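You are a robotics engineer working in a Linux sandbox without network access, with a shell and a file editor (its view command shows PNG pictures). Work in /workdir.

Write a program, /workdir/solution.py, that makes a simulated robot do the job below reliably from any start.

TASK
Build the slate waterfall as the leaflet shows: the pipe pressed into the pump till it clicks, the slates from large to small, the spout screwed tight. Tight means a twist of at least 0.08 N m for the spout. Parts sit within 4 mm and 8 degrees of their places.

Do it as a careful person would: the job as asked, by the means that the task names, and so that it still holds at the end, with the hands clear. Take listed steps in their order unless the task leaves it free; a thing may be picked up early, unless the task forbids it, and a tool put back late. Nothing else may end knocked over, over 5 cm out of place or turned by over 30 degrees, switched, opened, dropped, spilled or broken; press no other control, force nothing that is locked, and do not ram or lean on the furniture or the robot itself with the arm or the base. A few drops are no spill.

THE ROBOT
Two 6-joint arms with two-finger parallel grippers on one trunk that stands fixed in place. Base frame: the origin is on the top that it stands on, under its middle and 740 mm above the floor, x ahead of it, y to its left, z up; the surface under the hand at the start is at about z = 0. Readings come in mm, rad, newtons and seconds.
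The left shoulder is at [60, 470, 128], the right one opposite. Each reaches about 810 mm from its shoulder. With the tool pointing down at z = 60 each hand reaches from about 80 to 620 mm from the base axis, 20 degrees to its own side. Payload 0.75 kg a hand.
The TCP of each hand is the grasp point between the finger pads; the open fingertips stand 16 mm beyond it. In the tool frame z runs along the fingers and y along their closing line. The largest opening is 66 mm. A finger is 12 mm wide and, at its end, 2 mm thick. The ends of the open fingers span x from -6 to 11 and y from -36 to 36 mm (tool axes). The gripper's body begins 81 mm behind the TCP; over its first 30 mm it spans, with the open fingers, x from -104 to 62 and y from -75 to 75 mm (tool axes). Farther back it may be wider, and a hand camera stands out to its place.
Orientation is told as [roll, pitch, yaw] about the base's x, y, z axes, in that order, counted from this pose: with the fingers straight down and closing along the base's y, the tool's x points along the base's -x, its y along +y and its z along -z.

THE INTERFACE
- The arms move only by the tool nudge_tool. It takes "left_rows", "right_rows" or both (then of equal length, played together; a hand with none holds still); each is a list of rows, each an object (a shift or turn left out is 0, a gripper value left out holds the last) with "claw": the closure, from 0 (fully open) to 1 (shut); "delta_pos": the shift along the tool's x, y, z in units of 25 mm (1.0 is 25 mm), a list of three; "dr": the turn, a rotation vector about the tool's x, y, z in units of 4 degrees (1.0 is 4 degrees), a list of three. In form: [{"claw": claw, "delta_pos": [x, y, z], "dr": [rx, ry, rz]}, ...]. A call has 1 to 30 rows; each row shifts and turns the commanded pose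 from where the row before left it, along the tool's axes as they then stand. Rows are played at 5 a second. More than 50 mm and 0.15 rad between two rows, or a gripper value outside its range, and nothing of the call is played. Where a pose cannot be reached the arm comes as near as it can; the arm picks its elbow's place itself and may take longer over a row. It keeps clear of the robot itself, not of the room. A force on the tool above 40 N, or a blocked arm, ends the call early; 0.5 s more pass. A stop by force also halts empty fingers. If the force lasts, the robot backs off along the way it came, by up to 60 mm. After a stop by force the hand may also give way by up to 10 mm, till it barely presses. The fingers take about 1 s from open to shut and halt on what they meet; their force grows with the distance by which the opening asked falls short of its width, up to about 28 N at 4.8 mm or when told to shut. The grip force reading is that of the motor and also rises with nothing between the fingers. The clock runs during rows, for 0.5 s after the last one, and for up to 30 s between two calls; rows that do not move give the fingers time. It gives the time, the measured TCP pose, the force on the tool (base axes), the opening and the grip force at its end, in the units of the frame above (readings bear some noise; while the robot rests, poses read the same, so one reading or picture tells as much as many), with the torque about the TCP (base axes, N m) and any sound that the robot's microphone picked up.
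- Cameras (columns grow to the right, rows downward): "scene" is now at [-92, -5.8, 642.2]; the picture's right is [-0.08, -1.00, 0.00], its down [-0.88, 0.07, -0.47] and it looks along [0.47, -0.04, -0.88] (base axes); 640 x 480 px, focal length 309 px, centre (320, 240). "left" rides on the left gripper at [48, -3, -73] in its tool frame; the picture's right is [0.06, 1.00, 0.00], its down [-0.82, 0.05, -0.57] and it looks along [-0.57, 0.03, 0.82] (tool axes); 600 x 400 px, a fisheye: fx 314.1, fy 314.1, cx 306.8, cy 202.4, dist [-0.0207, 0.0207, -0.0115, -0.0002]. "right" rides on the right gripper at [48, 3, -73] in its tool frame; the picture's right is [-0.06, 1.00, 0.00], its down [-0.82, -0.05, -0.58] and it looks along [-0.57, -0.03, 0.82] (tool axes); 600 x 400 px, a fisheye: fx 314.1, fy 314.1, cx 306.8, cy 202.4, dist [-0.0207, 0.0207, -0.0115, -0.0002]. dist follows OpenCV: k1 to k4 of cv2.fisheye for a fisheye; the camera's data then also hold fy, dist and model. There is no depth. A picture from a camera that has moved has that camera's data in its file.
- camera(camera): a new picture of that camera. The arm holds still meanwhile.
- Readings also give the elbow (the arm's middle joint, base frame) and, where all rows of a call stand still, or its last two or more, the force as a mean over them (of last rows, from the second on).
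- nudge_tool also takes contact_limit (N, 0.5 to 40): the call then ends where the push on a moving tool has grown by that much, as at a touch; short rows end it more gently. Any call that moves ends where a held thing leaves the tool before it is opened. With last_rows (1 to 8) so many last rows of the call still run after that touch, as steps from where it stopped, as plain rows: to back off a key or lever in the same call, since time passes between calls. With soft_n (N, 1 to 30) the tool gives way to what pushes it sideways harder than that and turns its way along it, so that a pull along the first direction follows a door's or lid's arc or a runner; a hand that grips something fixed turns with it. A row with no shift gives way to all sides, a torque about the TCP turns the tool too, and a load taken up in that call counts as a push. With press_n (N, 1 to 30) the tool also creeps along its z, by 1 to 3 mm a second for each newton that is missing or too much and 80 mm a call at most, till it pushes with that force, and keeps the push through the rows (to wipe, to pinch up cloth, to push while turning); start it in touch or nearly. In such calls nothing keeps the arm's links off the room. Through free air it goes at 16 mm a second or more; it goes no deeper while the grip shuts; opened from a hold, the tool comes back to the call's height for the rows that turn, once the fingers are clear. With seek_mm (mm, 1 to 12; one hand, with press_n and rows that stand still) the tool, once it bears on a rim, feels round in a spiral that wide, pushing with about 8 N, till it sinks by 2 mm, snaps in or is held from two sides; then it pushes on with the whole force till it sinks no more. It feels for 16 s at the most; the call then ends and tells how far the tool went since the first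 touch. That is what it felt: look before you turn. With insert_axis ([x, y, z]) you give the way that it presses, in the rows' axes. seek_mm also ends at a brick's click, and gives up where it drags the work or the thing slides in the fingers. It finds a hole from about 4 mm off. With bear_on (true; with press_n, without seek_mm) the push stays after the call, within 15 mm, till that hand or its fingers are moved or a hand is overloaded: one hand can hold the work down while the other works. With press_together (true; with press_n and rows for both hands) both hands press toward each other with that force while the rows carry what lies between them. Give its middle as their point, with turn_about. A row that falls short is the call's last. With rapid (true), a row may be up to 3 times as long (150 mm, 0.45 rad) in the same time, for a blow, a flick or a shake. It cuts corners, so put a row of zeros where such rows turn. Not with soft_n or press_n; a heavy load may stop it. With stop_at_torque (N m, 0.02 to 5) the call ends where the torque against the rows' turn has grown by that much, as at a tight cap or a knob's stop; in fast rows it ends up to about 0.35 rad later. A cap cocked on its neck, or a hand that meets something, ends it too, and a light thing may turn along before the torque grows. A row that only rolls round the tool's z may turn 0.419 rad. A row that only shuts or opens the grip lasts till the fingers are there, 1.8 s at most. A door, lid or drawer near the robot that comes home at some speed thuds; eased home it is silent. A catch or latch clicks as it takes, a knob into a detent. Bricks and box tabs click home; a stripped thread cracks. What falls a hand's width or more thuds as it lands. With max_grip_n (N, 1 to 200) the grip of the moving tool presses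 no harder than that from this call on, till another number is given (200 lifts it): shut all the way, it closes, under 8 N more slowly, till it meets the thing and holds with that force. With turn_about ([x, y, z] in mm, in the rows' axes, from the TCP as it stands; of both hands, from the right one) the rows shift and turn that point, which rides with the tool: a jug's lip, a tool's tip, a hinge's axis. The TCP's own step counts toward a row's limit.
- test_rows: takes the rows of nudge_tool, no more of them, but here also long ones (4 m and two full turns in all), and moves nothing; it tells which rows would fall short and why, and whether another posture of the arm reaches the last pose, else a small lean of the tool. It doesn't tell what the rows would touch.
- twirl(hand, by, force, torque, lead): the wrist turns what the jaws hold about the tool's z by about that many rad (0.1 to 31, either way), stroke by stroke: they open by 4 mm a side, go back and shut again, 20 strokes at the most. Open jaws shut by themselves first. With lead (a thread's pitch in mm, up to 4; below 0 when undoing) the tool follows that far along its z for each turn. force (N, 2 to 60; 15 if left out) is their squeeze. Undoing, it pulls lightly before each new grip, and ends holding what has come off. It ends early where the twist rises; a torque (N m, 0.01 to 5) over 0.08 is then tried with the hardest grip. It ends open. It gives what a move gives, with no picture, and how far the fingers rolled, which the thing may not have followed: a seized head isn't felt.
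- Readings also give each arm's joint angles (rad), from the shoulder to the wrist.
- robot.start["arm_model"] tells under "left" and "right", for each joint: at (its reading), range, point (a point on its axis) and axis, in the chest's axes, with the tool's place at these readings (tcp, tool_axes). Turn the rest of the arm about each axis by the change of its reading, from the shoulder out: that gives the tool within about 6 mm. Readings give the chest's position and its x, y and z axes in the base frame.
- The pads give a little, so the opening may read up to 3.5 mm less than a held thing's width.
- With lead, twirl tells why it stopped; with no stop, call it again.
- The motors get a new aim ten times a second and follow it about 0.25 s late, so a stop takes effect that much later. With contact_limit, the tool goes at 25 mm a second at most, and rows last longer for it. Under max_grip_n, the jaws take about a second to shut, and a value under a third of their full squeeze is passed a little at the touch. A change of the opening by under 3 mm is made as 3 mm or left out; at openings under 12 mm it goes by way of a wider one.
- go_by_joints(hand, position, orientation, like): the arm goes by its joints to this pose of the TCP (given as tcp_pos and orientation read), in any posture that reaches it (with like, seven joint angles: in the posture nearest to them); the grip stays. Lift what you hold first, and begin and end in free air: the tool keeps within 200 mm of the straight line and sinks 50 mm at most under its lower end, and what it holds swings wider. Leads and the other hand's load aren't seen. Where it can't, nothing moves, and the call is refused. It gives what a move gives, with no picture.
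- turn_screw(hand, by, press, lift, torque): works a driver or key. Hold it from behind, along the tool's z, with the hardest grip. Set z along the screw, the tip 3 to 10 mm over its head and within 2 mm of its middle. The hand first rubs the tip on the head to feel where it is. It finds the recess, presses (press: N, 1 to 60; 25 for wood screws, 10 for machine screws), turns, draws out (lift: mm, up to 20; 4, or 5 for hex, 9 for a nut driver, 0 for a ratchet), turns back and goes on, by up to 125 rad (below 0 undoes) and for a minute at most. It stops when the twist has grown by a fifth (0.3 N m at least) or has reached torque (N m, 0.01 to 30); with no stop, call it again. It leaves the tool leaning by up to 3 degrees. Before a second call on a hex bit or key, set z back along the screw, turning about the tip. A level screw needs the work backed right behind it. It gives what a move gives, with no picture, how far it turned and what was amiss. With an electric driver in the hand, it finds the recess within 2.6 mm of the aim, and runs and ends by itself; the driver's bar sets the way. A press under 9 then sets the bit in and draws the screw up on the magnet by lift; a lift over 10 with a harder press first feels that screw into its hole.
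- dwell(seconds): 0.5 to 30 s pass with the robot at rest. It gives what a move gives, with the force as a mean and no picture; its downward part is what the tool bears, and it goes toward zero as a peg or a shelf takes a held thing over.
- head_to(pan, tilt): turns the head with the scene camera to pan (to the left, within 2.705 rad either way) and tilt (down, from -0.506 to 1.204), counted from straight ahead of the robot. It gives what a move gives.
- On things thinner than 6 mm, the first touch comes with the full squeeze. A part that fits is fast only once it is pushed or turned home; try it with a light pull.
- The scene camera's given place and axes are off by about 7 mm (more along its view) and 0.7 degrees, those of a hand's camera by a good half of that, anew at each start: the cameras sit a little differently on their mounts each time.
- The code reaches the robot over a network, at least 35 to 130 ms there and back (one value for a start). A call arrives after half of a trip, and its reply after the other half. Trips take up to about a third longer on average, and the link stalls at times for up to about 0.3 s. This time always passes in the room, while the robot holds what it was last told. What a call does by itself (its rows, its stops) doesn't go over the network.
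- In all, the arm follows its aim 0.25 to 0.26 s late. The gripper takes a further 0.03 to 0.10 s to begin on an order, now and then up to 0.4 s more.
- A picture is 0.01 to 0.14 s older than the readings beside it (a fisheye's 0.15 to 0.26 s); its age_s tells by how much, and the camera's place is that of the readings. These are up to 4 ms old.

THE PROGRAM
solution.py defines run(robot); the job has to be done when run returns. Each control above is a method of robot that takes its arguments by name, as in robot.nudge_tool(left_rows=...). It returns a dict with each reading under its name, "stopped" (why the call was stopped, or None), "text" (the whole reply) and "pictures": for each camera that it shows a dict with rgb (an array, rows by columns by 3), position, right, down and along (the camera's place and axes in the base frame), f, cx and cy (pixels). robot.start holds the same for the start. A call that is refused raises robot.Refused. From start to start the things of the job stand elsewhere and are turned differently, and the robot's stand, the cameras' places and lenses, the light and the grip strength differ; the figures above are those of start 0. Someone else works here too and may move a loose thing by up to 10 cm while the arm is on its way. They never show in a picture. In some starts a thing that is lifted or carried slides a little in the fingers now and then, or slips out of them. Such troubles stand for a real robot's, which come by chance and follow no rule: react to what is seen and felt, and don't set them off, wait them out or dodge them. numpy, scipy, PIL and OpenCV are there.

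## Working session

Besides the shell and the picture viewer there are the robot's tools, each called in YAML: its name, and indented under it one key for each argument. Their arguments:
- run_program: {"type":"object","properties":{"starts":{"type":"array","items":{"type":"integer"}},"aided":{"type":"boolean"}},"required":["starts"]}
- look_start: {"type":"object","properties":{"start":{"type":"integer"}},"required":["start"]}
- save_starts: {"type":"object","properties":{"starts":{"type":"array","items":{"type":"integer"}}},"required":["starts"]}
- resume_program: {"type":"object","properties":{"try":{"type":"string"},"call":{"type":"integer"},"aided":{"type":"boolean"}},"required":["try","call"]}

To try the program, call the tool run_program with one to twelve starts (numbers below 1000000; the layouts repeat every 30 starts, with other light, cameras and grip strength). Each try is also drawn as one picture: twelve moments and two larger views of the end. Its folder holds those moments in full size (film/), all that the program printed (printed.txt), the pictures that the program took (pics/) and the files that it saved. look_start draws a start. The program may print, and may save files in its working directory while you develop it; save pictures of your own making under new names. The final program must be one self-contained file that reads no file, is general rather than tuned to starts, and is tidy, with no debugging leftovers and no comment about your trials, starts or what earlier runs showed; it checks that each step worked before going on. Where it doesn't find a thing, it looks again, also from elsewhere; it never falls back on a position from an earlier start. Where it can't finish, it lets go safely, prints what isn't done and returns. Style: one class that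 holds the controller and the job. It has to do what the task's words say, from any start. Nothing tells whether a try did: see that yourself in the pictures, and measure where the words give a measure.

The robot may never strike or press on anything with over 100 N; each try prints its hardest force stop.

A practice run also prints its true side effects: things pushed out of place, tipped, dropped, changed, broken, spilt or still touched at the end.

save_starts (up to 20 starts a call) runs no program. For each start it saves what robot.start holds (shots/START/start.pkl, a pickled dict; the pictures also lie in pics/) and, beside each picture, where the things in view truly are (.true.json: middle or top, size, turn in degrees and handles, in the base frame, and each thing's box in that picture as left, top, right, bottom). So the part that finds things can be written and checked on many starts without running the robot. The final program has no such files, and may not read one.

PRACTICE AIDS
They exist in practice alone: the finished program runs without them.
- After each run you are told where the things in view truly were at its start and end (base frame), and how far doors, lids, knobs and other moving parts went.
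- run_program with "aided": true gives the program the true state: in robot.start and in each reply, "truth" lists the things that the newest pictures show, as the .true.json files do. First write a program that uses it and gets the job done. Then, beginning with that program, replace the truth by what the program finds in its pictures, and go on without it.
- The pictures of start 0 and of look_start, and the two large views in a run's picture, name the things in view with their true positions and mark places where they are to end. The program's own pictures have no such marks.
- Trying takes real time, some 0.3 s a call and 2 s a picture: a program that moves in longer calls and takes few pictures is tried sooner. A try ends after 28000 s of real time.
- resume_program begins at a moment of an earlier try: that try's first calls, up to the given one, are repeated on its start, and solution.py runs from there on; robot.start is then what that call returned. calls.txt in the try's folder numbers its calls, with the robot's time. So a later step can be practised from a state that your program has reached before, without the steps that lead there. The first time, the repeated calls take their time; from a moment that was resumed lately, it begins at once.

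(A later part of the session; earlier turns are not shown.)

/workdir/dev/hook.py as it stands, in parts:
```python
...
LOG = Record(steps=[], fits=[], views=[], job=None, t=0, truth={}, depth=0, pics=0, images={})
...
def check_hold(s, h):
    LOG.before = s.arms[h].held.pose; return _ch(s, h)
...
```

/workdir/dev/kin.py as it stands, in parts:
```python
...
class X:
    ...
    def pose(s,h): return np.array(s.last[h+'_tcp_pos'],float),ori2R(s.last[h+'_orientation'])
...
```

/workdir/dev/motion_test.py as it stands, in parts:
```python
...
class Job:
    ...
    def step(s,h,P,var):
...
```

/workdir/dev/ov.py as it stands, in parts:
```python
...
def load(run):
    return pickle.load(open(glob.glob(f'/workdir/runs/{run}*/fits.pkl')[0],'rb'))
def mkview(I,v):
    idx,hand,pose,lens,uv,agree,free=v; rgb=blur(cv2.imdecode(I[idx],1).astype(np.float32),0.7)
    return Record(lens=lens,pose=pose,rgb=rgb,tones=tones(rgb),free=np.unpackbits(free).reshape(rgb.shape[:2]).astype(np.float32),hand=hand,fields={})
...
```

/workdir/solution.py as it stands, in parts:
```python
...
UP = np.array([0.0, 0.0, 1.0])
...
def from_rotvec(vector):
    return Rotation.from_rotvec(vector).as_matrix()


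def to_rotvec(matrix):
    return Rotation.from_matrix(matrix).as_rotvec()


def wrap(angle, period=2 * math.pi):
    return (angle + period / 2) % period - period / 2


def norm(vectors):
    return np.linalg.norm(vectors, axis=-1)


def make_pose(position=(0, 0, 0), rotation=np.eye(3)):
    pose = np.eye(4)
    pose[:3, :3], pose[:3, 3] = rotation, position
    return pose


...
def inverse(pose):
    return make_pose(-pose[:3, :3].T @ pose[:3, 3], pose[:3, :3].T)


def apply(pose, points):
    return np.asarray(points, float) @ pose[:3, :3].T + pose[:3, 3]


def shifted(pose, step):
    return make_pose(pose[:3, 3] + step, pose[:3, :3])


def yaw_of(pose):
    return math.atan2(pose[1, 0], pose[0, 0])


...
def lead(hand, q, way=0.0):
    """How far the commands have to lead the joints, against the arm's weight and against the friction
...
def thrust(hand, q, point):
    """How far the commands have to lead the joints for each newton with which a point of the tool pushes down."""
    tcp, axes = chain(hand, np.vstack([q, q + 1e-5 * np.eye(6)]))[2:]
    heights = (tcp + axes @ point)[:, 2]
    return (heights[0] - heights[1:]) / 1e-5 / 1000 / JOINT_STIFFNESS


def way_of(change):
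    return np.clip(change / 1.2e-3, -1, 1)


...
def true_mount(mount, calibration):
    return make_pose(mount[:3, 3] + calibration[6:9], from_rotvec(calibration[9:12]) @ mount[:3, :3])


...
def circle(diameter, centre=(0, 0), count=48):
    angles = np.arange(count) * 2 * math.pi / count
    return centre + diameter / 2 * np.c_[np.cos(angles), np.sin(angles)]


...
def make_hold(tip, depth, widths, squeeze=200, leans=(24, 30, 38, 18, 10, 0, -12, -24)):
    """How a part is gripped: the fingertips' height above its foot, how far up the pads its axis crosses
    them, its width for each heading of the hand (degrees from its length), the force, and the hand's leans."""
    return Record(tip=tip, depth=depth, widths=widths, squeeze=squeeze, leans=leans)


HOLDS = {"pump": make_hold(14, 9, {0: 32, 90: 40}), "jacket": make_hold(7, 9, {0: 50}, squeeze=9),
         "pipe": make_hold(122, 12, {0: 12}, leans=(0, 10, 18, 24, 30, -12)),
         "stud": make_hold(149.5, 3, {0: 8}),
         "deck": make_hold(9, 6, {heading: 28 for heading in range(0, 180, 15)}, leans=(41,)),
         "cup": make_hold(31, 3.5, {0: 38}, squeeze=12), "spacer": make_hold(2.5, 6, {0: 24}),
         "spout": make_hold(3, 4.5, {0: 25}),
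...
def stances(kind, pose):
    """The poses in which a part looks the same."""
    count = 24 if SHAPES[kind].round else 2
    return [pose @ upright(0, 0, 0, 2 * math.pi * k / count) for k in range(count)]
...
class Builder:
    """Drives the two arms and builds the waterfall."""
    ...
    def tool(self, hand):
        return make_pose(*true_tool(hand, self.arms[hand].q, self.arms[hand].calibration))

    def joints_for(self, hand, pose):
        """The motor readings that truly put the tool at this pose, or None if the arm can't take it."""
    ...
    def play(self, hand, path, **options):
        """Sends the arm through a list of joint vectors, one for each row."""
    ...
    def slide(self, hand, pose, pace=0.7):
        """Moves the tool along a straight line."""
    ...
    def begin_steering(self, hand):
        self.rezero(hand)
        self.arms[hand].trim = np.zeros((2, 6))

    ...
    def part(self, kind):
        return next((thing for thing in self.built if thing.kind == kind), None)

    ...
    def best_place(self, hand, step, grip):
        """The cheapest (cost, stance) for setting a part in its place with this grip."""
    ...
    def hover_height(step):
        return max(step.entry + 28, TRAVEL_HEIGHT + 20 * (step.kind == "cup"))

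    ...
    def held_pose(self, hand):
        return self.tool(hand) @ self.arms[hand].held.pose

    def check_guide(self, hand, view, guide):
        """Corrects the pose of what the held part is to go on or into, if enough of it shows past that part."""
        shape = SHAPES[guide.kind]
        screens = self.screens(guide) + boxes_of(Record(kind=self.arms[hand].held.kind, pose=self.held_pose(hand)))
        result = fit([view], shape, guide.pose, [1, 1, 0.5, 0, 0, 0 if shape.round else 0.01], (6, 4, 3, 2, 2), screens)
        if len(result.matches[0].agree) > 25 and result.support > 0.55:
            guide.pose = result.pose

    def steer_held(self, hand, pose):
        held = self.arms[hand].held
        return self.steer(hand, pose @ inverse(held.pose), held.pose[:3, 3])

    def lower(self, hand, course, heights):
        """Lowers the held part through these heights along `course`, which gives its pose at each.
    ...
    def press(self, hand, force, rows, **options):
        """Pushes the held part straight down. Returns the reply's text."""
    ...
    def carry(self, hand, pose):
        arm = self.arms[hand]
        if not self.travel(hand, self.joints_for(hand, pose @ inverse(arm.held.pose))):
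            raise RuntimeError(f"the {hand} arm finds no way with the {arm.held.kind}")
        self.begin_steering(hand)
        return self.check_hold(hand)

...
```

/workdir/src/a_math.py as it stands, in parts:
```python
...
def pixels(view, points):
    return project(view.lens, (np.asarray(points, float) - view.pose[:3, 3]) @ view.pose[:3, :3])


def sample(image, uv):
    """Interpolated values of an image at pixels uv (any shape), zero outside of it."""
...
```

View /workdir/view/a.png

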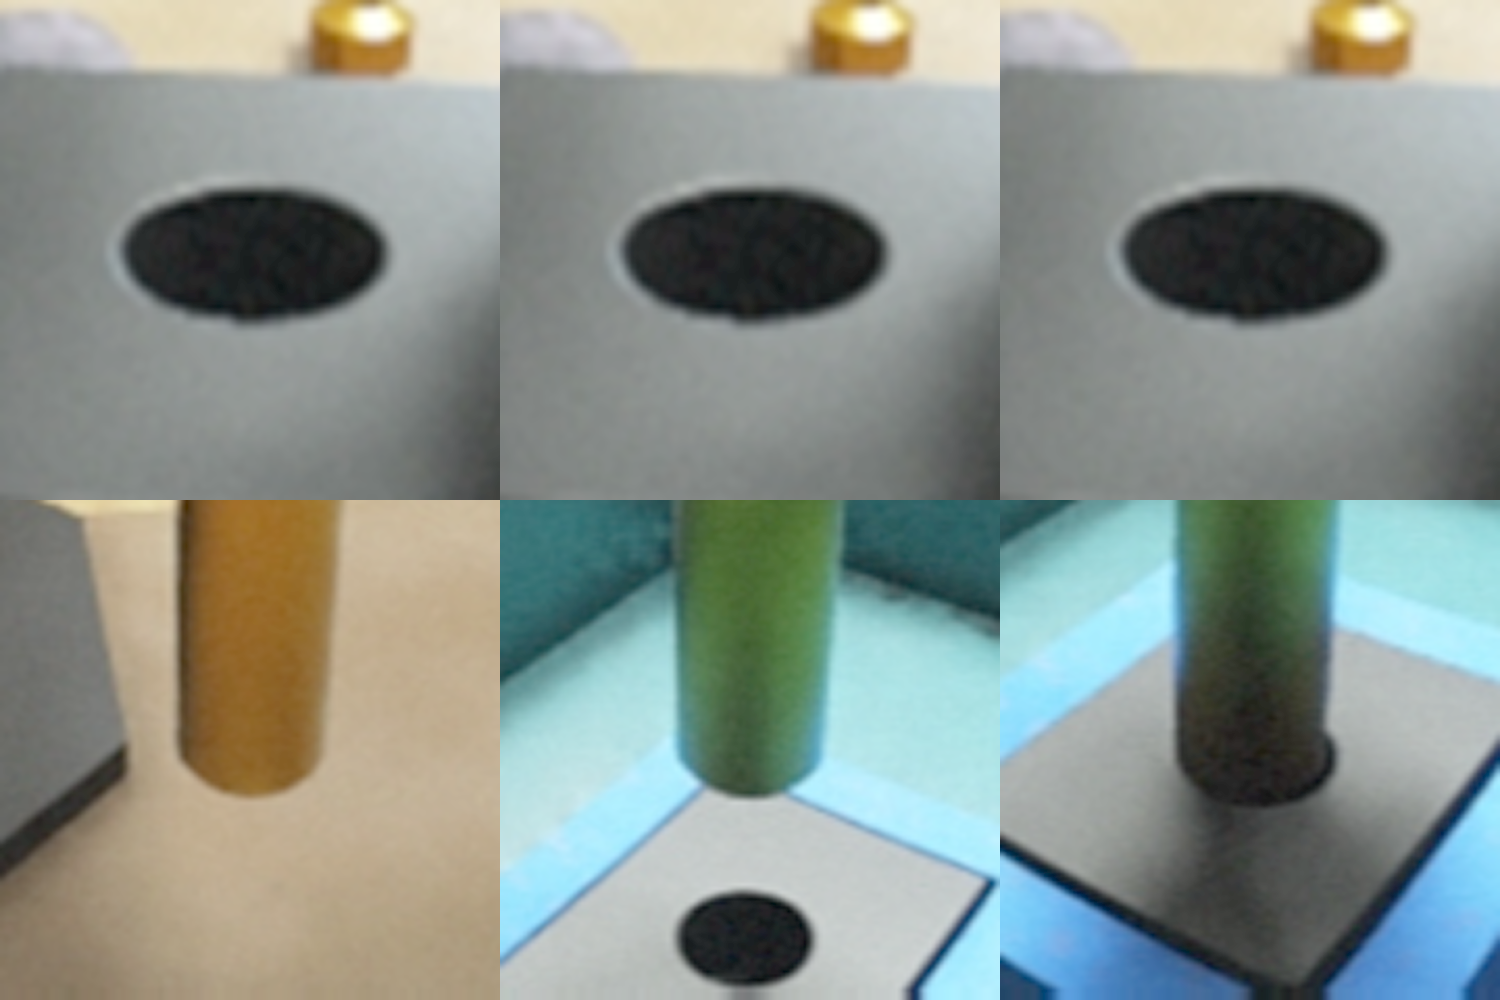

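```bash
cd /workdir && cat > dev/exp3.py <<'E'

HOLDS["pipe"] = make_hold(29, 13, {0: 12}, leans=(41,))
def bear(s, hand, poses, force):
    arm = s.arms[hand]
    path = np.array([s.joints_for(hand, P @ inverse(arm.held.pose)) for P in poses])
    give = force * thrust(hand, path[0], arm.held.pose[:3, 3])
    way = way_of(np.diff(np.vstack([arm.q, path]), axis=0))
    s.play(hand, list(path + lead(hand, path, way) + give))
_place = Builder.place
def place(s, hand, step):
    if step.kind != "pipe": return _place(s, hand, step)
    arm, top = s.arms[hand], s.hover_height(step)
    goal = s.best_place(hand, step, arm.held.grip)[1]
    view = s.carry(hand, shifted(goal, (top - goal[2, 3]) * UP))
    rng = np.random.default_rng(1); out = []
    for trial, how in enumerate(["spiral", "tilt"] * 6 + ["seek"] * 4):
        s.slide(hand, shifted(goal, (step.entry + 14 - goal[2, 3]) * UP) @ inverse(arm.held.pose))
        s.begin_steering(hand)
        before = arm.held.pose; arm.held.support = None
        view = s.check_hold(hand); s.check_guide(hand, view, s.part("pump"))
        d = inverse(before) @ arm.held.pose
        goal = min(stances(step.kind, s.goal(step)), key=lambda pose: abs(wrap(yaw_of(pose) - yaw_of(goal))))
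        a = rng.uniform(0, 6.28); off = 1.0 * np.array([math.cos(a), math.sin(a), 0])
        at = lambda h, o=0: shifted(goal, (h - goal[2, 3]) * UP + off + o)
        z = lambda: s.held_pose(hand)[2, 3]
        rel = lambda: np.round(apply(inverse(goal), s.held_pose(hand)[:3, 3]) + (0, 0, goal[2, 3]), 1).tolist()
        log = [how, "swing %.1f" % math.degrees(to_rotvec(d[:3, :3])[1])]
        if how == "tilt":
            side = s.tool(hand)[:3, 1] * (1, 1, 0); axis = np.cross(side, UP) * -1
            T = lambda h, a, t: make_pose(at(h, a * side)[:3, 3], from_rotvec(t * axis) @ goal[:3, :3])
            s.slide(hand, T(47, -2.5, 0.14) @ inverse(arm.held.pose))
            for h in (44, 42, 40): s.steer_held(hand, T(h, -2.5, 0.14))
            log.append(rel())
            bear(s, hand, [T(39.5, a, 0.14) for a in (-2.5, -2.5, -1.5, -0.5, 0.5, 1.5, 2.5, 2.5)], 3); log.append(rel())
            bear(s, hand, [T(39.5, a, t) for a, t in zip(np.linspace(2.5, 1, 10), np.linspace(0.14, -0.01, 10))], 3.5); log.append(rel())
            bear(s, hand, [T(37, 0, 0)] * 3, 3.5); log.append(rel())
        else:
            s.lower(hand, at, [49, 45, 42.5, 40, 38]); log.append(rel())
            if how == "seek":
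                r = s.press(hand, 8, 3, seek_mm=3); log += [[l[:70] for l in r.splitlines() if "stopped" in l or "went" in l], rel()]
            else:
                z0 = max(z(), 38.5)
                for radius in (0, 1.0, 1.5, 2.0, 2.5, 2.0, 1.5, 3.0):
                    if z() < z0 - 1.5: break
                    bear(s, hand, [at(z0, (*p, 0)) for p in circle(2 * radius, count=10)], 3); log.append(rel())
        s.lower(hand, at, [z() - 2, z() - 4]); log += ["END", rel(), "t%.0f" % LOG.t]
        print(*log)
        s.slide(hand, shifted(s.tool(hand), 14 * UP))
    raise SystemError("done")
Builder.place = place
E
cat src/[a-z]_*.py dev/hook.py dev/exp3.py > solution.py
```

```text
(no output)
```

run_program:
  starts: [60]
  aided: true

```text
start 60: the program ran to its end; ended at 663 s after 440 calls; force stops 0; side effects: fall pipe is still touched; picture: runs/034_start60/film.png
truly, at the start (base frame, mm): waterfall basin middle [178.0, 9.0, 28.0], turned 2.0 degrees; cordless pump middle [396.0, 75.0, 17.0], turned -100.0 degrees; filter jacket middle [35.0, 168.0, 13.0], turned -119.0 degrees; basin deck middle [334.0, 295.0, 11.0], turned -90.0 degrees; largest slate middle [189.0, -203.0, 5.0], turned -84.0 degrees; spacer middle [347.0, -129.0, 7.0], turned -92.0 degrees; large slate middle [414.0, -182.0, 5.0], turned -84.0 degrees; spacer middle [355.0, -453.0, 7.0], turned 47.0 degrees; middle slate middle [386.0, -47.0, 5.0], turned 47.0 degrees; spacer middle [357.0, -303.0, 7.0], turned -123.0 degrees; small slate middle [31.0, -131.0, 5.0], turned -117.0 degrees; spacer middle [438.0, -363.0, 7.0], turned -86.0 degrees; smallest slate middle [276.0, -313.0, 5.0], turned 160.0 degrees; plant cup middle [161.0, -342.0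, 33.0], turned -166.0 degrees; plant cup middle [349.0, -509.0, 33.0], turned -8.0 degrees; riser pipe middle [158.0, 322.0, 84.0], turned -101.0 degrees
truly, at the end (base frame, mm): waterfall basin middle [178.0, 9.0, 28.0], turned 2.0 degrees; cordless pump middle [178.0, 9.0, 23.0], turned 2.0 degrees; filter jacket middle [178.0, 10.0, 25.0], turned 2.0 degrees; basin deck middle [334.0, 295.0, 11.0], turned -90.0 degrees; largest slate middle [189.0, -203.0, 5.0], turned -84.0 degrees; spacer middle [347.0, -129.0, 7.0], turned -92.0 degrees; large slate middle [414.0, -182.0, 5.0], turned -84.0 degrees; spacer middle [355.0, -453.0, 7.0], turned 47.0 degrees; middle slate middle [386.0, -47.0, 5.0], turned 47.0 degrees; spacer middle [357.0, -303.0, 7.0], turned -123.0 degrees; small slate middle [31.0, -131.0, 5.0], turned -117.0 degrees; spacer middle [438.0, -363.0, 7.0], turned -86.0 degrees; smallest slate middle [276.0, -313.0, 5.0], turned 160.0 degrees; plant cup middle [161.0, -342.0, 33.0], turned -166.0 degrees; plant cup middle [349.0, -509.0, 33.0], turned -8.0 degrees; riser pipe middle [144.0, -9.0, 96.0], turned 52.0 degrees
-0.1, 40.1] [0.9, 0.0, 40.1] [0.7, -0.1, 40.0] [1.1, 0.2, 39.9] [-0.2, 0.2, 35.3] END [1.0, -0.8, 29.9] t303
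tilt swing -0.1 [-1.0, -1.1, 40.1] [-1.7, 2.6, 40.0] [-1.7, 2.9, 39.5] [-1.7, 1.3, 39.4] END [0.1, 2.0, 39.3] t320
spiral swing 0.6 [-0.8, 0.6, 39.0] [-0.9, 0.8, 39.0] [-1.3, 0.6, 39.0] [-1.3, -0.3, 39.0] [-1.5, 0.5, 39.1] [-1.2, 0.6, 39.0] [-1.3, 0.4, 39.0] [-1.0, 0.7, 39.0] [-0.5, 1.6, 39.2] END [-0.2, 1.5, 39.0] t352
tilt swing 0.5 [-1.1, -1.9, 39.9] [-0.9, 0.9, 39.9] [-0.8, 1.7, 39.4] [-0.8, 1.6, 39.3] END [-0.1, 1.9, 39.4] t370
spiral swing 0.8 [-0.5, -0.9, 39.4] [-0.5, -0.9, 39.4] [-0.5, -1.3, 39.4] [0.2, -0.6, 39.2] [0.4, -0.8, 39.1] [0.0, -0.4, 39.1] [0.1, 0.1, 39.2] [-0.2, -0.3, 39.3] [-0.6, 0.3, 39.2] END [-0.2, 0.5, 39.0] t401
tilt swing 0.4 [-0.7, -3.3, 39.1] [-0.3, 0.3, 39.3] [-0.0, 0.3, 38.6] [-0.1, -0.3, 38.6] END [1.1, 0.2, 38.4] t419
spiral swing 0.6 [-0.4, 1.0, 38.8] [-0.4, 1.2, 38.8] [-0.2, 1.7, 38.9] [-0.4, 2.5, 38.9] [-0.5, 2.8, 38.9] [-1.2, 1.8, 39.0] [-1.1, 2.3, 38.9] [-1.2, 0.9, 38.6] [-1.0, 3.0, 38.9] END [-0.2, 1.3, 38.5] t450
tilt swing 0.7 [0.1, -3.1, 39.4] [1.0, -0.9, 39.0] [1.2, 0.4, 38.5] [1.1, -0.1, 38.4] END [1.1, -0.3, 38.4] t468
spiral swing 0.3 [1.0, -0.3, 38.7] [1.3, -0.2, 38.2] [1.1, -0.2, 38.2] [0.8, -0.0, 38.3] [0.8, -0.1, 38.3] [1.3, 0.8, 38.5] [1.0, 0.9, 38.5] [0.7, 0.4, 38.2] [1.4, 0.7, 38.1] END [1.5, 0.9, 38.3] t500
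tilt swing 0.6 [-1.0, -1.7, 39.6] [-1.9, 2.3, 39.5] [-1.7, 2.0, 38.8] [-1.8, 1.8, 38.8] END [-0.5, 2.0, 38.8] t517
spiral swing 0.7 [0.4, 0.7, 38.7] [0.3, 0.8, 38.7] [0.4, 0.4, 38.6] [0.4, 0.5, 38.6] [0.6, 0.6, 38.6] [0.3, 1.3, 38.8] [0.4, 1.2, 38.8] [0.2, 0.4, 38.6] [0.8, 0.6, 38.5] END [2.6, 1.2, 38.1] t549
tilt swing 0.7 [0.1, -3.3, 38.8] [0.3, 0.3, 38.8] [0.1, 0.3, 38.3] [0.2, 0.2, 38.3] END [1.9, 0.5, 38.1] t566
seek swing 0.6 [0.6, -0.4, 39.3] ['the left tool went since the first touch: [7.8, 4.0, -0.7]'] [-6.8, 0.7, 38.3] END [-2.7, 0.2, 38.0] t585
seek swing -1.8 [0.3, 1.4, 39.2] ['the left tool went since the first touch: [1.1, 0.4, -2.5]'] [0.1, 2.2, 36.7] END [0.1, 1.9, 36.6] t614
seek swing -0.1 [-0.1, -1.5, 38.6] ['the left tool went since the first touch: [-8.2, -3.8, -6.1]'] [11.2, -1.1, 32.5] END [6.9, -0.8, 34.5] t642
seek swing -0.5 [0.9, -1.4, 37.4] ['the left tool went since the first touch: [-0.4, 0.4, -8.0]', 'stopped in row 3 (left hand): it sank and bears again, or is held from'] [2.9, -0.0, 25.5] END [-0.8, -0.8, 22.7] t662
SystemError('done')
END t=663 cpu=12 pics=52
```

```bash
cd /workdir && head -2 runs/034*/printed.txt | cut -c1-300; W=150 ./lg 034 | sed -n '/install ======== pipe/,$p' | grep -E "check_hold|fit#" | head -24; python3 dev/ov.py 034_ 72 73 76 77 84 85
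```

```text
spiral swing -0.3 [0.9, -0.1, 40.1] [0.9, 0.0, 40.1] [0.7, -0.1, 40.0] [1.1, 0.2, 39.9] [-0.2, 0.2, 35.3] END [1.0, -0.8, 29.9] t303
tilt swing -0.1 [-1.0, -1.1, 40.1] [-1.7, 2.6, 40.0] [-1.7, 2.9, 39.5] [-1.7, 1.3, 39.4] END [0.1, 2.0, 39.3] t320
 253 fit#77 pick pipe sup 0.94 seen 0.95 moved [ 1.2  0.5 -0.6] [ 0.4 -0.   0. ]
 269 check_hold -> #78 sup 0.90 moved [ 2.7 -0.   0.3] [ 0.  -0.5  0. ] at (156.8 324.7 100.2 y74.9 t0.3) w10.5
 283 check_hold -> #79 sup 0.89 moved [-0.1 -0.  -0. ] [-0.  0. -0.] at (178.4 11.1 98.1 y-148.1 t0.6) w10.7
 287 check_hold -> #80 sup 0.90 moved [-0.4 -0.1  0.4] [-0.1 -0.3 -0. ] at (178.1 11.9 52.0 y-148.0 t0.4) w10.7
 287 fit#81 check_guide pump sup 0.81 seen 0.62 moved [0.2 0.  0.1] [ 0.   0.  -0.4]
 308 check_hold -> #82 sup 0.90 moved [ 0.1 -0.4 -0.7] [-0.6 -0.1  0. ] at (178.1 10.6 52.2 y-148.7 t0.5) w10.7
 308 fit#83 check_guide pump sup 0.74 seen 0.58 moved [ 1.   1.2 -0.6] [-0. -0.  0.]
 326 check_hold -> #84 sup 0.88 moved [-0.4  0.4 -0.2] [0.6 0.6 0. ] at (181.0 13.3 52.1 y-148.1 t1.2) w10.7
 326 fit#85 check_guide pump sup 0.74 seen 0.61 moved [-0.4 -0.5 -0.1] [ 0.   0.  -0.1]
 357 check_hold -> #86 sup 0.87 moved [-0.3 -0.1  0.3] [-0.1  0.5 -0. ] at (181.1 11.8 53.4 y-148.4 t1.0) w10.7
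 357 fit#87 check_guide pump sup 0.79 seen 0.61 moved [-0.1 -0.4 -0.1] [-0. -0.  0.]
 375 check_hold -> #88 sup 0.90 moved [-0.6 -0.   0. ] [-0.   0.8  0. ] at (181.1 12.0 52.6 y-148.3 t1.3) w10.7
 375 fit#89 check_guide pump sup 0.74 seen 0.61 moved [ 0.   0.  -0.2] [-0. -0.  0.]
 406 check_hold -> #90 sup 0.88 moved [ 0.4 -0.3 -0.7] [-0.4  0.4 -0. ] at (180.0 11.5 53.9 y-148.3 t0.9) w10.7
 406 fit#91 check_guide pump sup 0.74 seen 0.58 moved [ 0.2 -0.  -0.1] [-0.  0. -0.]
 424 check_hold -> #92 sup 0.85 moved [-0.5  0.1  0.3] [0.2 0.6 0. ] at (179.3 11.9 52.4 y-148.5 t1.1) w10.7
 424 fit#93 check_guide pump sup 0.77 seen 0.60 moved [-0.4 -0.4  0.1] [ 0.  0. -0.]
 456 check_hold -> #94 sup 0.87 moved [-0.6  0.1  0.2] [0.1 0.7 0. ] at (180.2 12.0 52.3 y-148.3 t1.2) w10.7
 456 fit#95 check_guide pump sup 0.78 seen 0.60 moved [ 0.1 -0.3  0.1] [ 0.  0. -0.]
 473 check_hold -> #96 sup 0.87 moved [ 0.1  0.1 -0.2] [ 0.2  0.3 -0. ] at (179.3 10.1 52.6 y-148.5 t0.8) w10.7
 473 fit#97 check_guide pump sup 0.72 seen 0.58 moved [ 0.3  0.3 -0.1] [-0.  -0.   0.1]
 505 check_hold -> #98 sup 0.89 moved [-0.4 -0.   0.1] [-0.2  0.6  0. ] at (180.2 11.2 51.7 y-148.4 t1.1) w10.7
 505 fit#99 check_guide pump sup 0.80 seen 0.59 moved [-0.2 -0.2  0.1] [ 0.  0. -0.]
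 522 check_hold -> #100 sup 0.84 moved [-0.6 -0.   0. ] [0.  0.7 0. ] at (180.2 11.2 53.2 y-148.5 t1.2) w10.7
```

View /workdir/view/a.png

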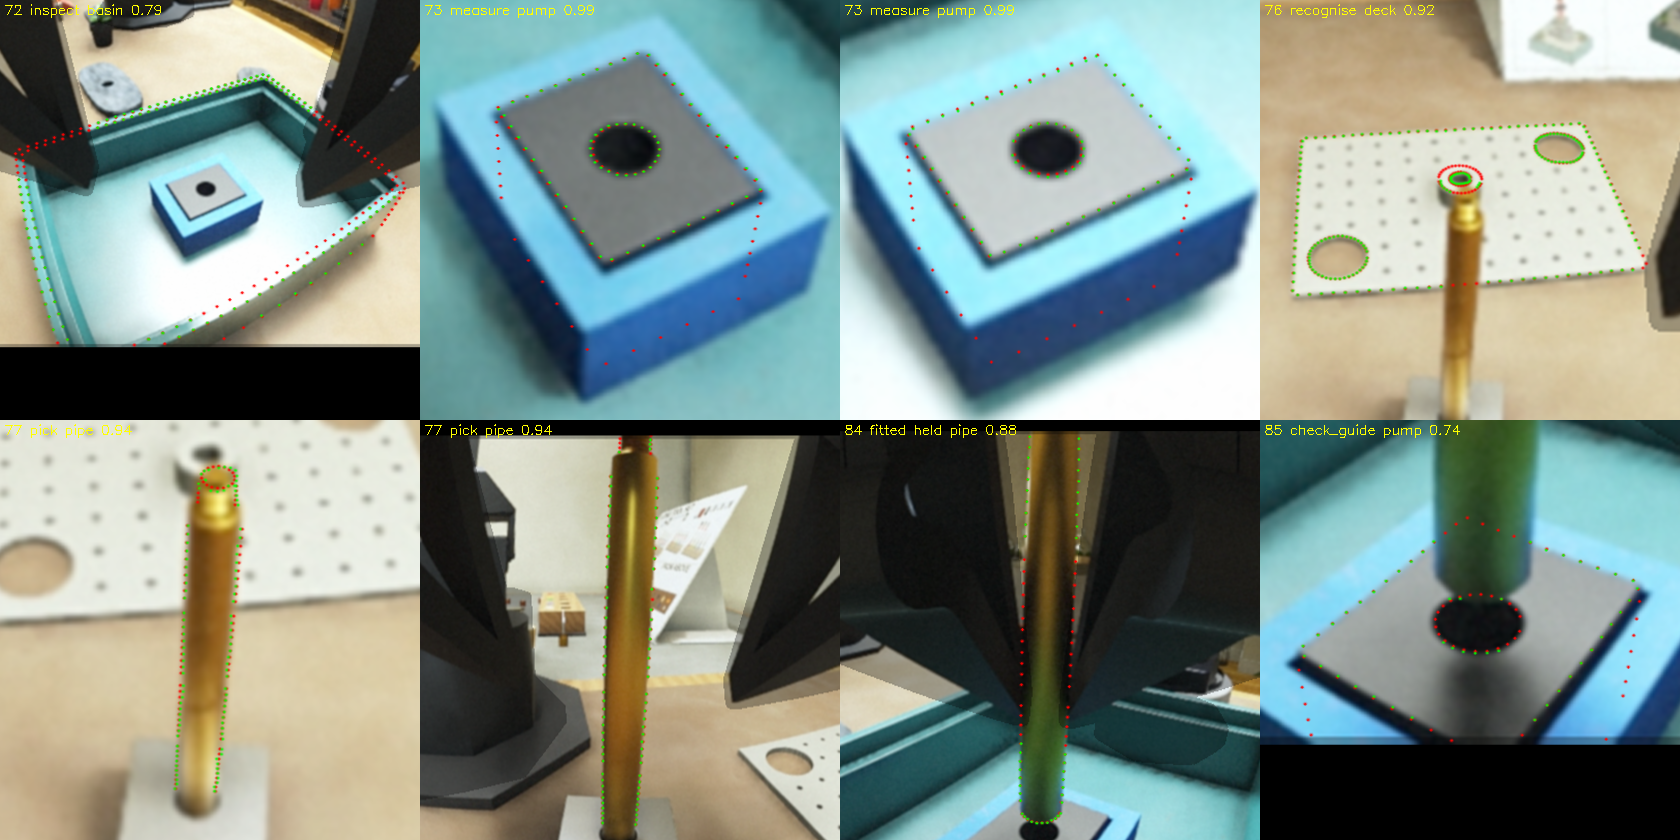

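```bash
cd /workdir && python3 - <<'E'
s=open('dev/exp3.py').read()
a=s.index('        if how == "tilt":'); b=s.index('        s.lower(hand, at, [z() - 2')
s=s[:a]+'''        s.lower(hand, lambda h: at(h, 2.5 * s.tool(hand)[:3, 1] - off), [49, 45, 42.5, 40, 37.5]); log.append(rel())
        rim = apply(s.part("pump").pose, 34 * UP)[2]
        tool = s.tool(hand); foot = s.held_pose(hand); ray = foot[:3, 3] - (tool @ true_mount(arm.mount, arm.calibration))[:3, 3]
        fix = ray * (rim - foot[2, 3]) / ray[2]
        if norm(fix) < 5: arm.held.pose = inverse(tool) @ shifted(foot, fix)
        log += ["rim %.1f" % rim, rel()]
        side = tool[:3, 1] * (1, 1, 0); ahead = np.cross(side, UP); axis = -ahead
        T = lambda x, y, t, h=rim: make_pose(at(h, x * ahead + y * side)[:3, 3], from_rotvec(t * axis) @ goal[:3, :3])
        if how in "AB":
            t = 0.055 * (how == "B")
            for xs in ((0, .3, .6, .9), (1.2, 1.6, 2.0, 1.4), (.7, 0, -.3, -.6), (-.9, -1.2, -1.6, -2.0), (-1.4, -.7, 0, 0.5)):
                if z() < rim - 1.8: break
                bear(s, hand, [T(x, y * sg, t) for x, sg in zip(xs, (-1, 1, -1, 1)) for y in (-1.5, -0.5, 0.5, 1.5, 2.5)], 4); log.append(rel())
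        else:
            t = 0.09
            s.steer_held(hand, T(0, 0, 0, rim + 3)); s.steer_held(hand, T(0, -2.5, t, rim + 2))
            bear(s, hand, [T(0, y, t) for y in (-2.5, -2.5, -1.5, -0.5, 0.5, 1.5, 2)], 4); log.append(rel())
            for amp, t1, t2 in ((2, t, t), (3, t, t / 2), (3, t / 2, 0)):
                if z() < rim - 1.8: break
                bear(s, hand, [T(amp * math.sin(k * math.pi / 5), 2, tt) for k, tt in enumerate(np.linspace(t1, t2, 21))], 4); log.append(rel())
        if z() < rim - 1.5:
            s.steer_held(hand, T(0, 0, 0, z()))
'''+s[b:]
s=s.replace('["spiral", "tilt"] * 6 + ["seek"] * 4','"ABC" * 6').replace("print(*log)","print(*log, file=open('exp.txt', 'a'))").replace("off = 1.0 *","off = 0.7 *")
open('dev/exp3.py','w').write(s)
E
cat src/[a-z]_*.py dev/hook.py dev/exp3.py > solution.py
```

```text
(no output)
```

run_program:
  starts: [60]
  aided: true

```text
start 60: the program ran to its end; ended at 605 s after 389 calls; force stops 0; side effects: fall pipe is still touched; picture: runs/035_start60/film.png
truly, at the start (base frame, mm): waterfall basin middle [178.0, 9.0, 28.0], turned 2.0 degrees; cordless pump middle [396.0, 75.0, 17.0], turned -100.0 degrees; filter jacket middle [35.0, 168.0, 13.0], turned -119.0 degrees; basin deck middle [334.0, 295.0, 11.0], turned -90.0 degrees; largest slate middle [189.0, -203.0, 5.0], turned -84.0 degrees; spacer middle [347.0, -129.0, 7.0], turned -92.0 degrees; large slate middle [414.0, -182.0, 5.0], turned -84.0 degrees; spacer middle [355.0, -453.0, 7.0], turned 47.0 degrees; middle slate middle [386.0, -47.0, 5.0], turned 47.0 degrees; spacer middle [357.0, -303.0, 7.0], turned -123.0 degrees; small slate middle [31.0, -131.0, 5.0], turned -117.0 degrees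; spacer middle [438.0, -363.0, 7.0], turned -86.0 degrees; smallest slate middle [276.0, -313.0, 5.0], turned 160.0 degrees; plant cup middle [161.0, -342.0, 33.0], turned -166.0 degrees; plant cup middle [349.0, -509.0, 33.0], turned -8.0 degrees; riser pipe middle [158.0, 322.0, 84.0], turned -101.0 degrees
truly, at the end (base frame, mm): waterfall basin middle [178.0, 9.0, 28.0], turned 2.0 degrees; cordless pump middle [178.0, 9.0, 23.0], turned -178.0 degrees; filter jacket middle [178.0, 9.0, 25.0], turned 2.0 degrees; basin deck middle [334.0, 295.0, 11.0], turned -90.0 degrees; largest slate middle [189.0, -203.0, 5.0], turned -84.0 degrees; spacer middle [347.0, -129.0, 7.0], turned -92.0 degrees; large slate middle [414.0, -182.0, 5.0], turned -84.0 degrees; spacer middle [355.0, -453.0, 7.0], turned 47.0 degrees; middle slate middle [386.0, -47.0, 5.0], turned 47.0 degrees; spacer middle [357.0, -303.0, 7.0], turned -123.0 degrees; small slate middle [31.0, -131.0, 5.0], turned -117.0 degrees; spacer middle [438.0, -363.0, 7.0], turned -86.0 degrees; smallest slate middle [276.0, -313.0, 5.0], turned 160.0 degrees; plant cup middle [161.0, -342.0, 33.0], turned -166.0 degrees; plant cup middle [349.0, -509.0, 33.0], turned -8.0 degrees; riser pipe middle [150.0, -13.0, 120.0], turned 47.0 degrees
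 * arm.trim).sum(0)])
    ~~~~~~~~~^^^^^^^^^^^^^^^^^^^^^^^^^^^^^^^^^^^^^^^^^^^^^^^^^^^^^^^^^^^^^^^^^^^
  File "solution.py", line 901, in play
    reply = self.note(self.robot.nudge_tool(**{f"{hand}_rows": rows[first:first + 30]}, **options))
                      ~~~~~~~~~~~~~~~~~~~~~^^^^^^^^^^^^^^^^^^^^^^^^^^^^^^^^^^^^^^^^^^^^^^^^^^^^^^^
  File "solution.py", line 1675, in f
    try: r = getattr(s.r, n)(**k)
             ~~~~~~~~~~~~~~~^^^^^
           ~~~~~~~~~~~~^^
Refused: row 1 steps farther than a row can; nothing moved

END t=604 cpu=12 pics=50
```

```bash
cd /workdir && sed 's/, /,/g' runs/035*/exp.txt
```

```text
A swing -0.3 [1.1,2.3,40.2] rim 40.4 [0.9,2.3,40.4] [0.6,0.5,40.1] [1.1,0.7,39.9] [0.7,1.1,40.0] [0.1,0.3,39.8] [0.1,1.6,39.7] END [1.0,2.4,39.6] t342
B swing 1.0 [0.6,2.5,39.2] rim 40.0 [-0.4,2.5,40.0] [-0.6,1.0,40.0] [0.3,1.0,39.8] [0.4,0.8,39.6] [-1.2,0.8,40.0] [-1.3,1.0,40.0] END [0.4,1.2,39.1] t376
C swing 0.5 [2.1,2.3,38.8] rim 39.7 [0.9,2.2,39.7] [-0.4,-0.6,39.7] [-0.0,0.5,39.5] [-0.3,0.7,39.6] [-0.8,0.5,39.4] END [-0.5,0.5,39.2] t404
A swing 0.5 [-0.1,2.8,39.4] rim 39.6 [-0.3,2.7,39.6] [-0.2,0.5,38.9] [1.5,0.5,38.4] [1.2,0.5,38.4] [0.2,0.4,38.7] [0.7,0.7,38.4] END [1.2,0.7,38.3] t438
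B swing 0.6 [0.3,1.1,38.7] rim 39.6 [-0.7,1.1,39.6] [1.0,-0.6,38.5] [3.2,-0.7,37.7] END [3.9,0.0,37.4] t459
C swing 0.8 [0.2,3.4,39.1] rim 39.7 [-0.6,3.3,39.7] [0.1,-1.3,38.8] [1.6,-0.4,38.5] [1.8,-0.6,38.3] [1.5,-0.5,38.2] END [2.0,-0.4,37.9] t489
A swing 0.9 [0.9,3.3,39.8] rim 39.8 [0.9,3.3,39.8] [2.0,1.0,38.4] [2.8,0.3,37.8] END [2.7,0.9,37.8] t510
B swing 0.4 [0.3,2.6,39.1] rim 39.7 [-0.4,2.6,39.7] [1.7,-0.2,38.3] [3.1,-0.5,37.7] END [4.5,-0.4,36.5] t531
C swing 0.5 [-0.9,2.8,39.4] rim 39.7 [-1.4,2.7,39.7] [0.2,0.1,39.0] [2.1,1.0,38.5] [3.5,0.0,37.1] END [3.6,0.5,37.1] t557
A swing 0.2 [0.7,2.9,39.5] rim 39.8 [0.3,2.9,39.8] [1.0,0.2,38.6] [2.4,-0.0,37.9] END [3.1,0.5,37.6] t578
B swing 6.7 [0.9,2.9,40.9] rim 39.7 [2.8,3.0,39.7] [2.5,0.1,38.6] [4.2,0.4,37.9] END [4.4,0.3,37.3] t599
```

```bash
cd /workdir && python3 -c "
import json;d=json.load(open('shots/2/pics/000_scene.true.json'));print({k:v for k,v in d.items() if k!='things'});print([t for t in d['things'] if 'pipe' in t['name'] or 'pump' in t['name']])"; ls runs/035*/ runs/035*/pics | tail -12; grep -n "" runs/035*/calls.txt | awk '$2>=300 && $2<=345' | tr '\n' ';' | cut -c1-1500; W=200 ./lg 035 | sed -n '/install ======== pipe/,$p' | head -14
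```

```text
{'time_s': 0.0}
[{'name': 'cordless pump', 'centre': [442.0, 16.0, 17.0], 'size': [40.0, 32.0, 34.0], 'yaw': 48.0, 'tilt': 0, 'foot_top_z': [0.0, 34.0], 'box': [303, 165, 321, 187]}, {'name': 'riser pipe', 'centre': [214.0, 358.0, 84.0], 'size': [12.0, 12.0, 158.0], 'yaw': -60.0, 'tilt': 0, 'foot_top_z': [5.0, 163.0], 'box': [133, 214, 169, 248]}]
350_left.json
350_left.png
366_left.json
366_left.png
382_left.json
382_left.png
401_left.json
401_left.png
416_left.json
416_left.png
432_left.json
432_left.png
199:199 301.4 s nudge_tool;200:200 306.9 s nudge_tool;201:201 307.8 s go_by_joints;202:202 308.9 s dwell;203:203 308.9 s camera;204:204 310.8 s nudge_tool;205:205 311.6 s go_by_joints;206:206 312.7 s dwell;207:207 312.8 s camera;208:208 313.6 s nudge_tool;209:209 314.4 s nudge_tool;210:210 315.2 s nudge_tool;211:211 316.0 s nudge_tool;212:212 316.9 s nudge_tool;213:213 321.5 s nudge_tool;214:214 326.1 s nudge_tool;215:215 330.7 s nudge_tool;216:216 335.3 s nudge_tool;217:217 339.9 s nudge_tool;218:218 340.7 s nudge_tool;219:219 341.6 s nudge_tool;220:220 343.1 s nudge_tool;221:221 344.8 s nudge_tool;
 263 install ======== pipe
 270 confirm -> True left pipe (155.9 323.1 5.0 y0.0 t0.0) 1.81 #83 true riser pipe [158.0, 322.0, 84.0] y-101
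 270 pick pipe left lean 41 w 12 cost 4.2 from (155.9 323.1 5.0 y75.0 t0.0) to (178.0 10.6 26.0 y-147.6 t0.0)
 279 fit#84 pick pipe sup 0.90 seen 0.94 moved [ 0.5  0.7 -0.6] [0.3 0.1 0. ]
 288 steps 81:-0.4,-0.0,-1.2|2 71:0.3,-0.0,-0.1|0 63:-0.2,-0.7,1.1|2 56:-0.1,0.1,-0.1|2 50:0.3,0.7,-0.4|2 45:0.4,-0.3,-0.3|2 41:0.3,-0.0,0.0|1
 295 check_hold -> #85 sup 0.90 moved [ 2.2  0.2 -0.1] [ 0.1 -0.3 -0. ] at (156.2 323.6 100.1 y74.9 t0.2) w10.5
 295 pick -> width 10.5
 309 check_hold -> #86 sup 0.88 moved [-0.1 -0.  -0. ] [-0.  0.  0.] at (180.1 11.5 98.6 y-147.7 t0.6) w10.5
 313 check_hold -> #87 sup 0.90 moved [-0.6 -0.   0.6] [-0.  -0.3  0. ] at (179.0 12.0 51.3 y-147.9 t0.1) w10.5
 313 fit#88 check_guide pump sup 0.66 seen 0.62 moved [-0.9  0.1 -0.1] [ 0.  -0.  -0.3]
 317 lower -> CONTACT 49:0.0,1.1,-1.1|-1 45:0.3,0.1,-1.0|1 43:-0.1,0.8,-2.3|1 40:-0.3,0.2,0.1|1 37:-1.1,-0.5,2.7|7
 342 lower -> CONTACT 38:1.6,-1.6,2.0|1 36:1.1,-2.5,3.9|6
 347 check_hold -> #89 sup 0.88 moved [-0.7 -0.2 -0.7] [-0.3  1.  -0. ] at (180.6 12.5 51.9 y-148.1 t1.7) w10.7
 347 fit#90 check_guide pump sup 0.72 seen 0.60 moved [-0.2 -0.1 -0.4] [ 0.  -0.  -0.1]
```

```bash
cd /workdir/dev && cat > t35.py <<'E'
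from ov import *
import matplotlib
E
cat > t35.py <<'E'
from ov import *
for run in ('033_','034_','035_'):
    F,I=load(run)
    for f in F:
        if f['kind']=='pump' and f['who'] in('fitted','check_guide') and f['support']>.74:
            V=mkview(I,f['views'][0]); V.rgb=cv2.imdecode(I[f['views'][0][0]],1).astype(np.float32)
            ang=np.arange(72)*np.pi/36; rs=np.arange(4,9,.05); P=f['pose']
            pts=np.stack([np.outer(np.cos(ang),rs),np.outer(np.sin(ang),rs),np.full((72,len(rs)),34)],-1)
            g=sample(V.rgb.mean(2),pixels(V,apply(P,pts)))
            lo=g[:,:10].mean(1); hi=g[:,-15:].mean(1); ok=hi-lo>25
            r=np.array([rs[np.argmax(a>(l+h)/2)] for a,l,h in zip(g,lo,hi)])
            if ok.sum()>60:
                A=np.c_[np.ones(72),np.cos(ang),np.sin(ang)][ok]; x=np.linalg.lstsq(A,r[ok],rcond=None)[0]
                print(run,f['who'],'dist %.0f'%norm(V.pose[:3,3]-apply(P,(0,0,34))),'dia %.2f'%(2*x[0]),x[1:],'rms %.2f'%np.std(A@x-r[ok]))
E
python3 t35.py | head -20
```

```text
033_ fitted dist 85 dia 12.81 [ 0.   -0.31] rms 0.11
034_ fitted dist 84 dia 12.97 [ 0.   -0.29] rms 0.08
034_ check_guide dist 117 dia 13.00 [0.2  0.15] rms 0.10
034_ check_guide dist 120 dia 13.00 [0.04 0.04] rms 0.13
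034_ check_guide dist 120 dia 13.01 [0.07 0.06] rms 0.06
034_ check_guide dist 119 dia 13.01 [0.06 0.05] rms 0.14
034_ check_guide dist 118 dia 13.03 [0.03 0.04] rms 0.12
034_ check_guide dist 117 dia 12.97 [0.01 0.05] rms 0.15
034_ check_guide dist 118 dia 12.98 [0.01 0.06] rms 0.09
034_ check_guide dist 117 dia 13.00 [-0.06  0.03] rms 0.08
034_ check_guide dist 117 dia 12.99 [0.03 0.02] rms 0.08
034_ check_guide dist 114 dia 12.92 [0.05 0.12] rms 0.09
035_ fitted dist 84 dia 12.94 [0.37 0.07] rms 0.05
```

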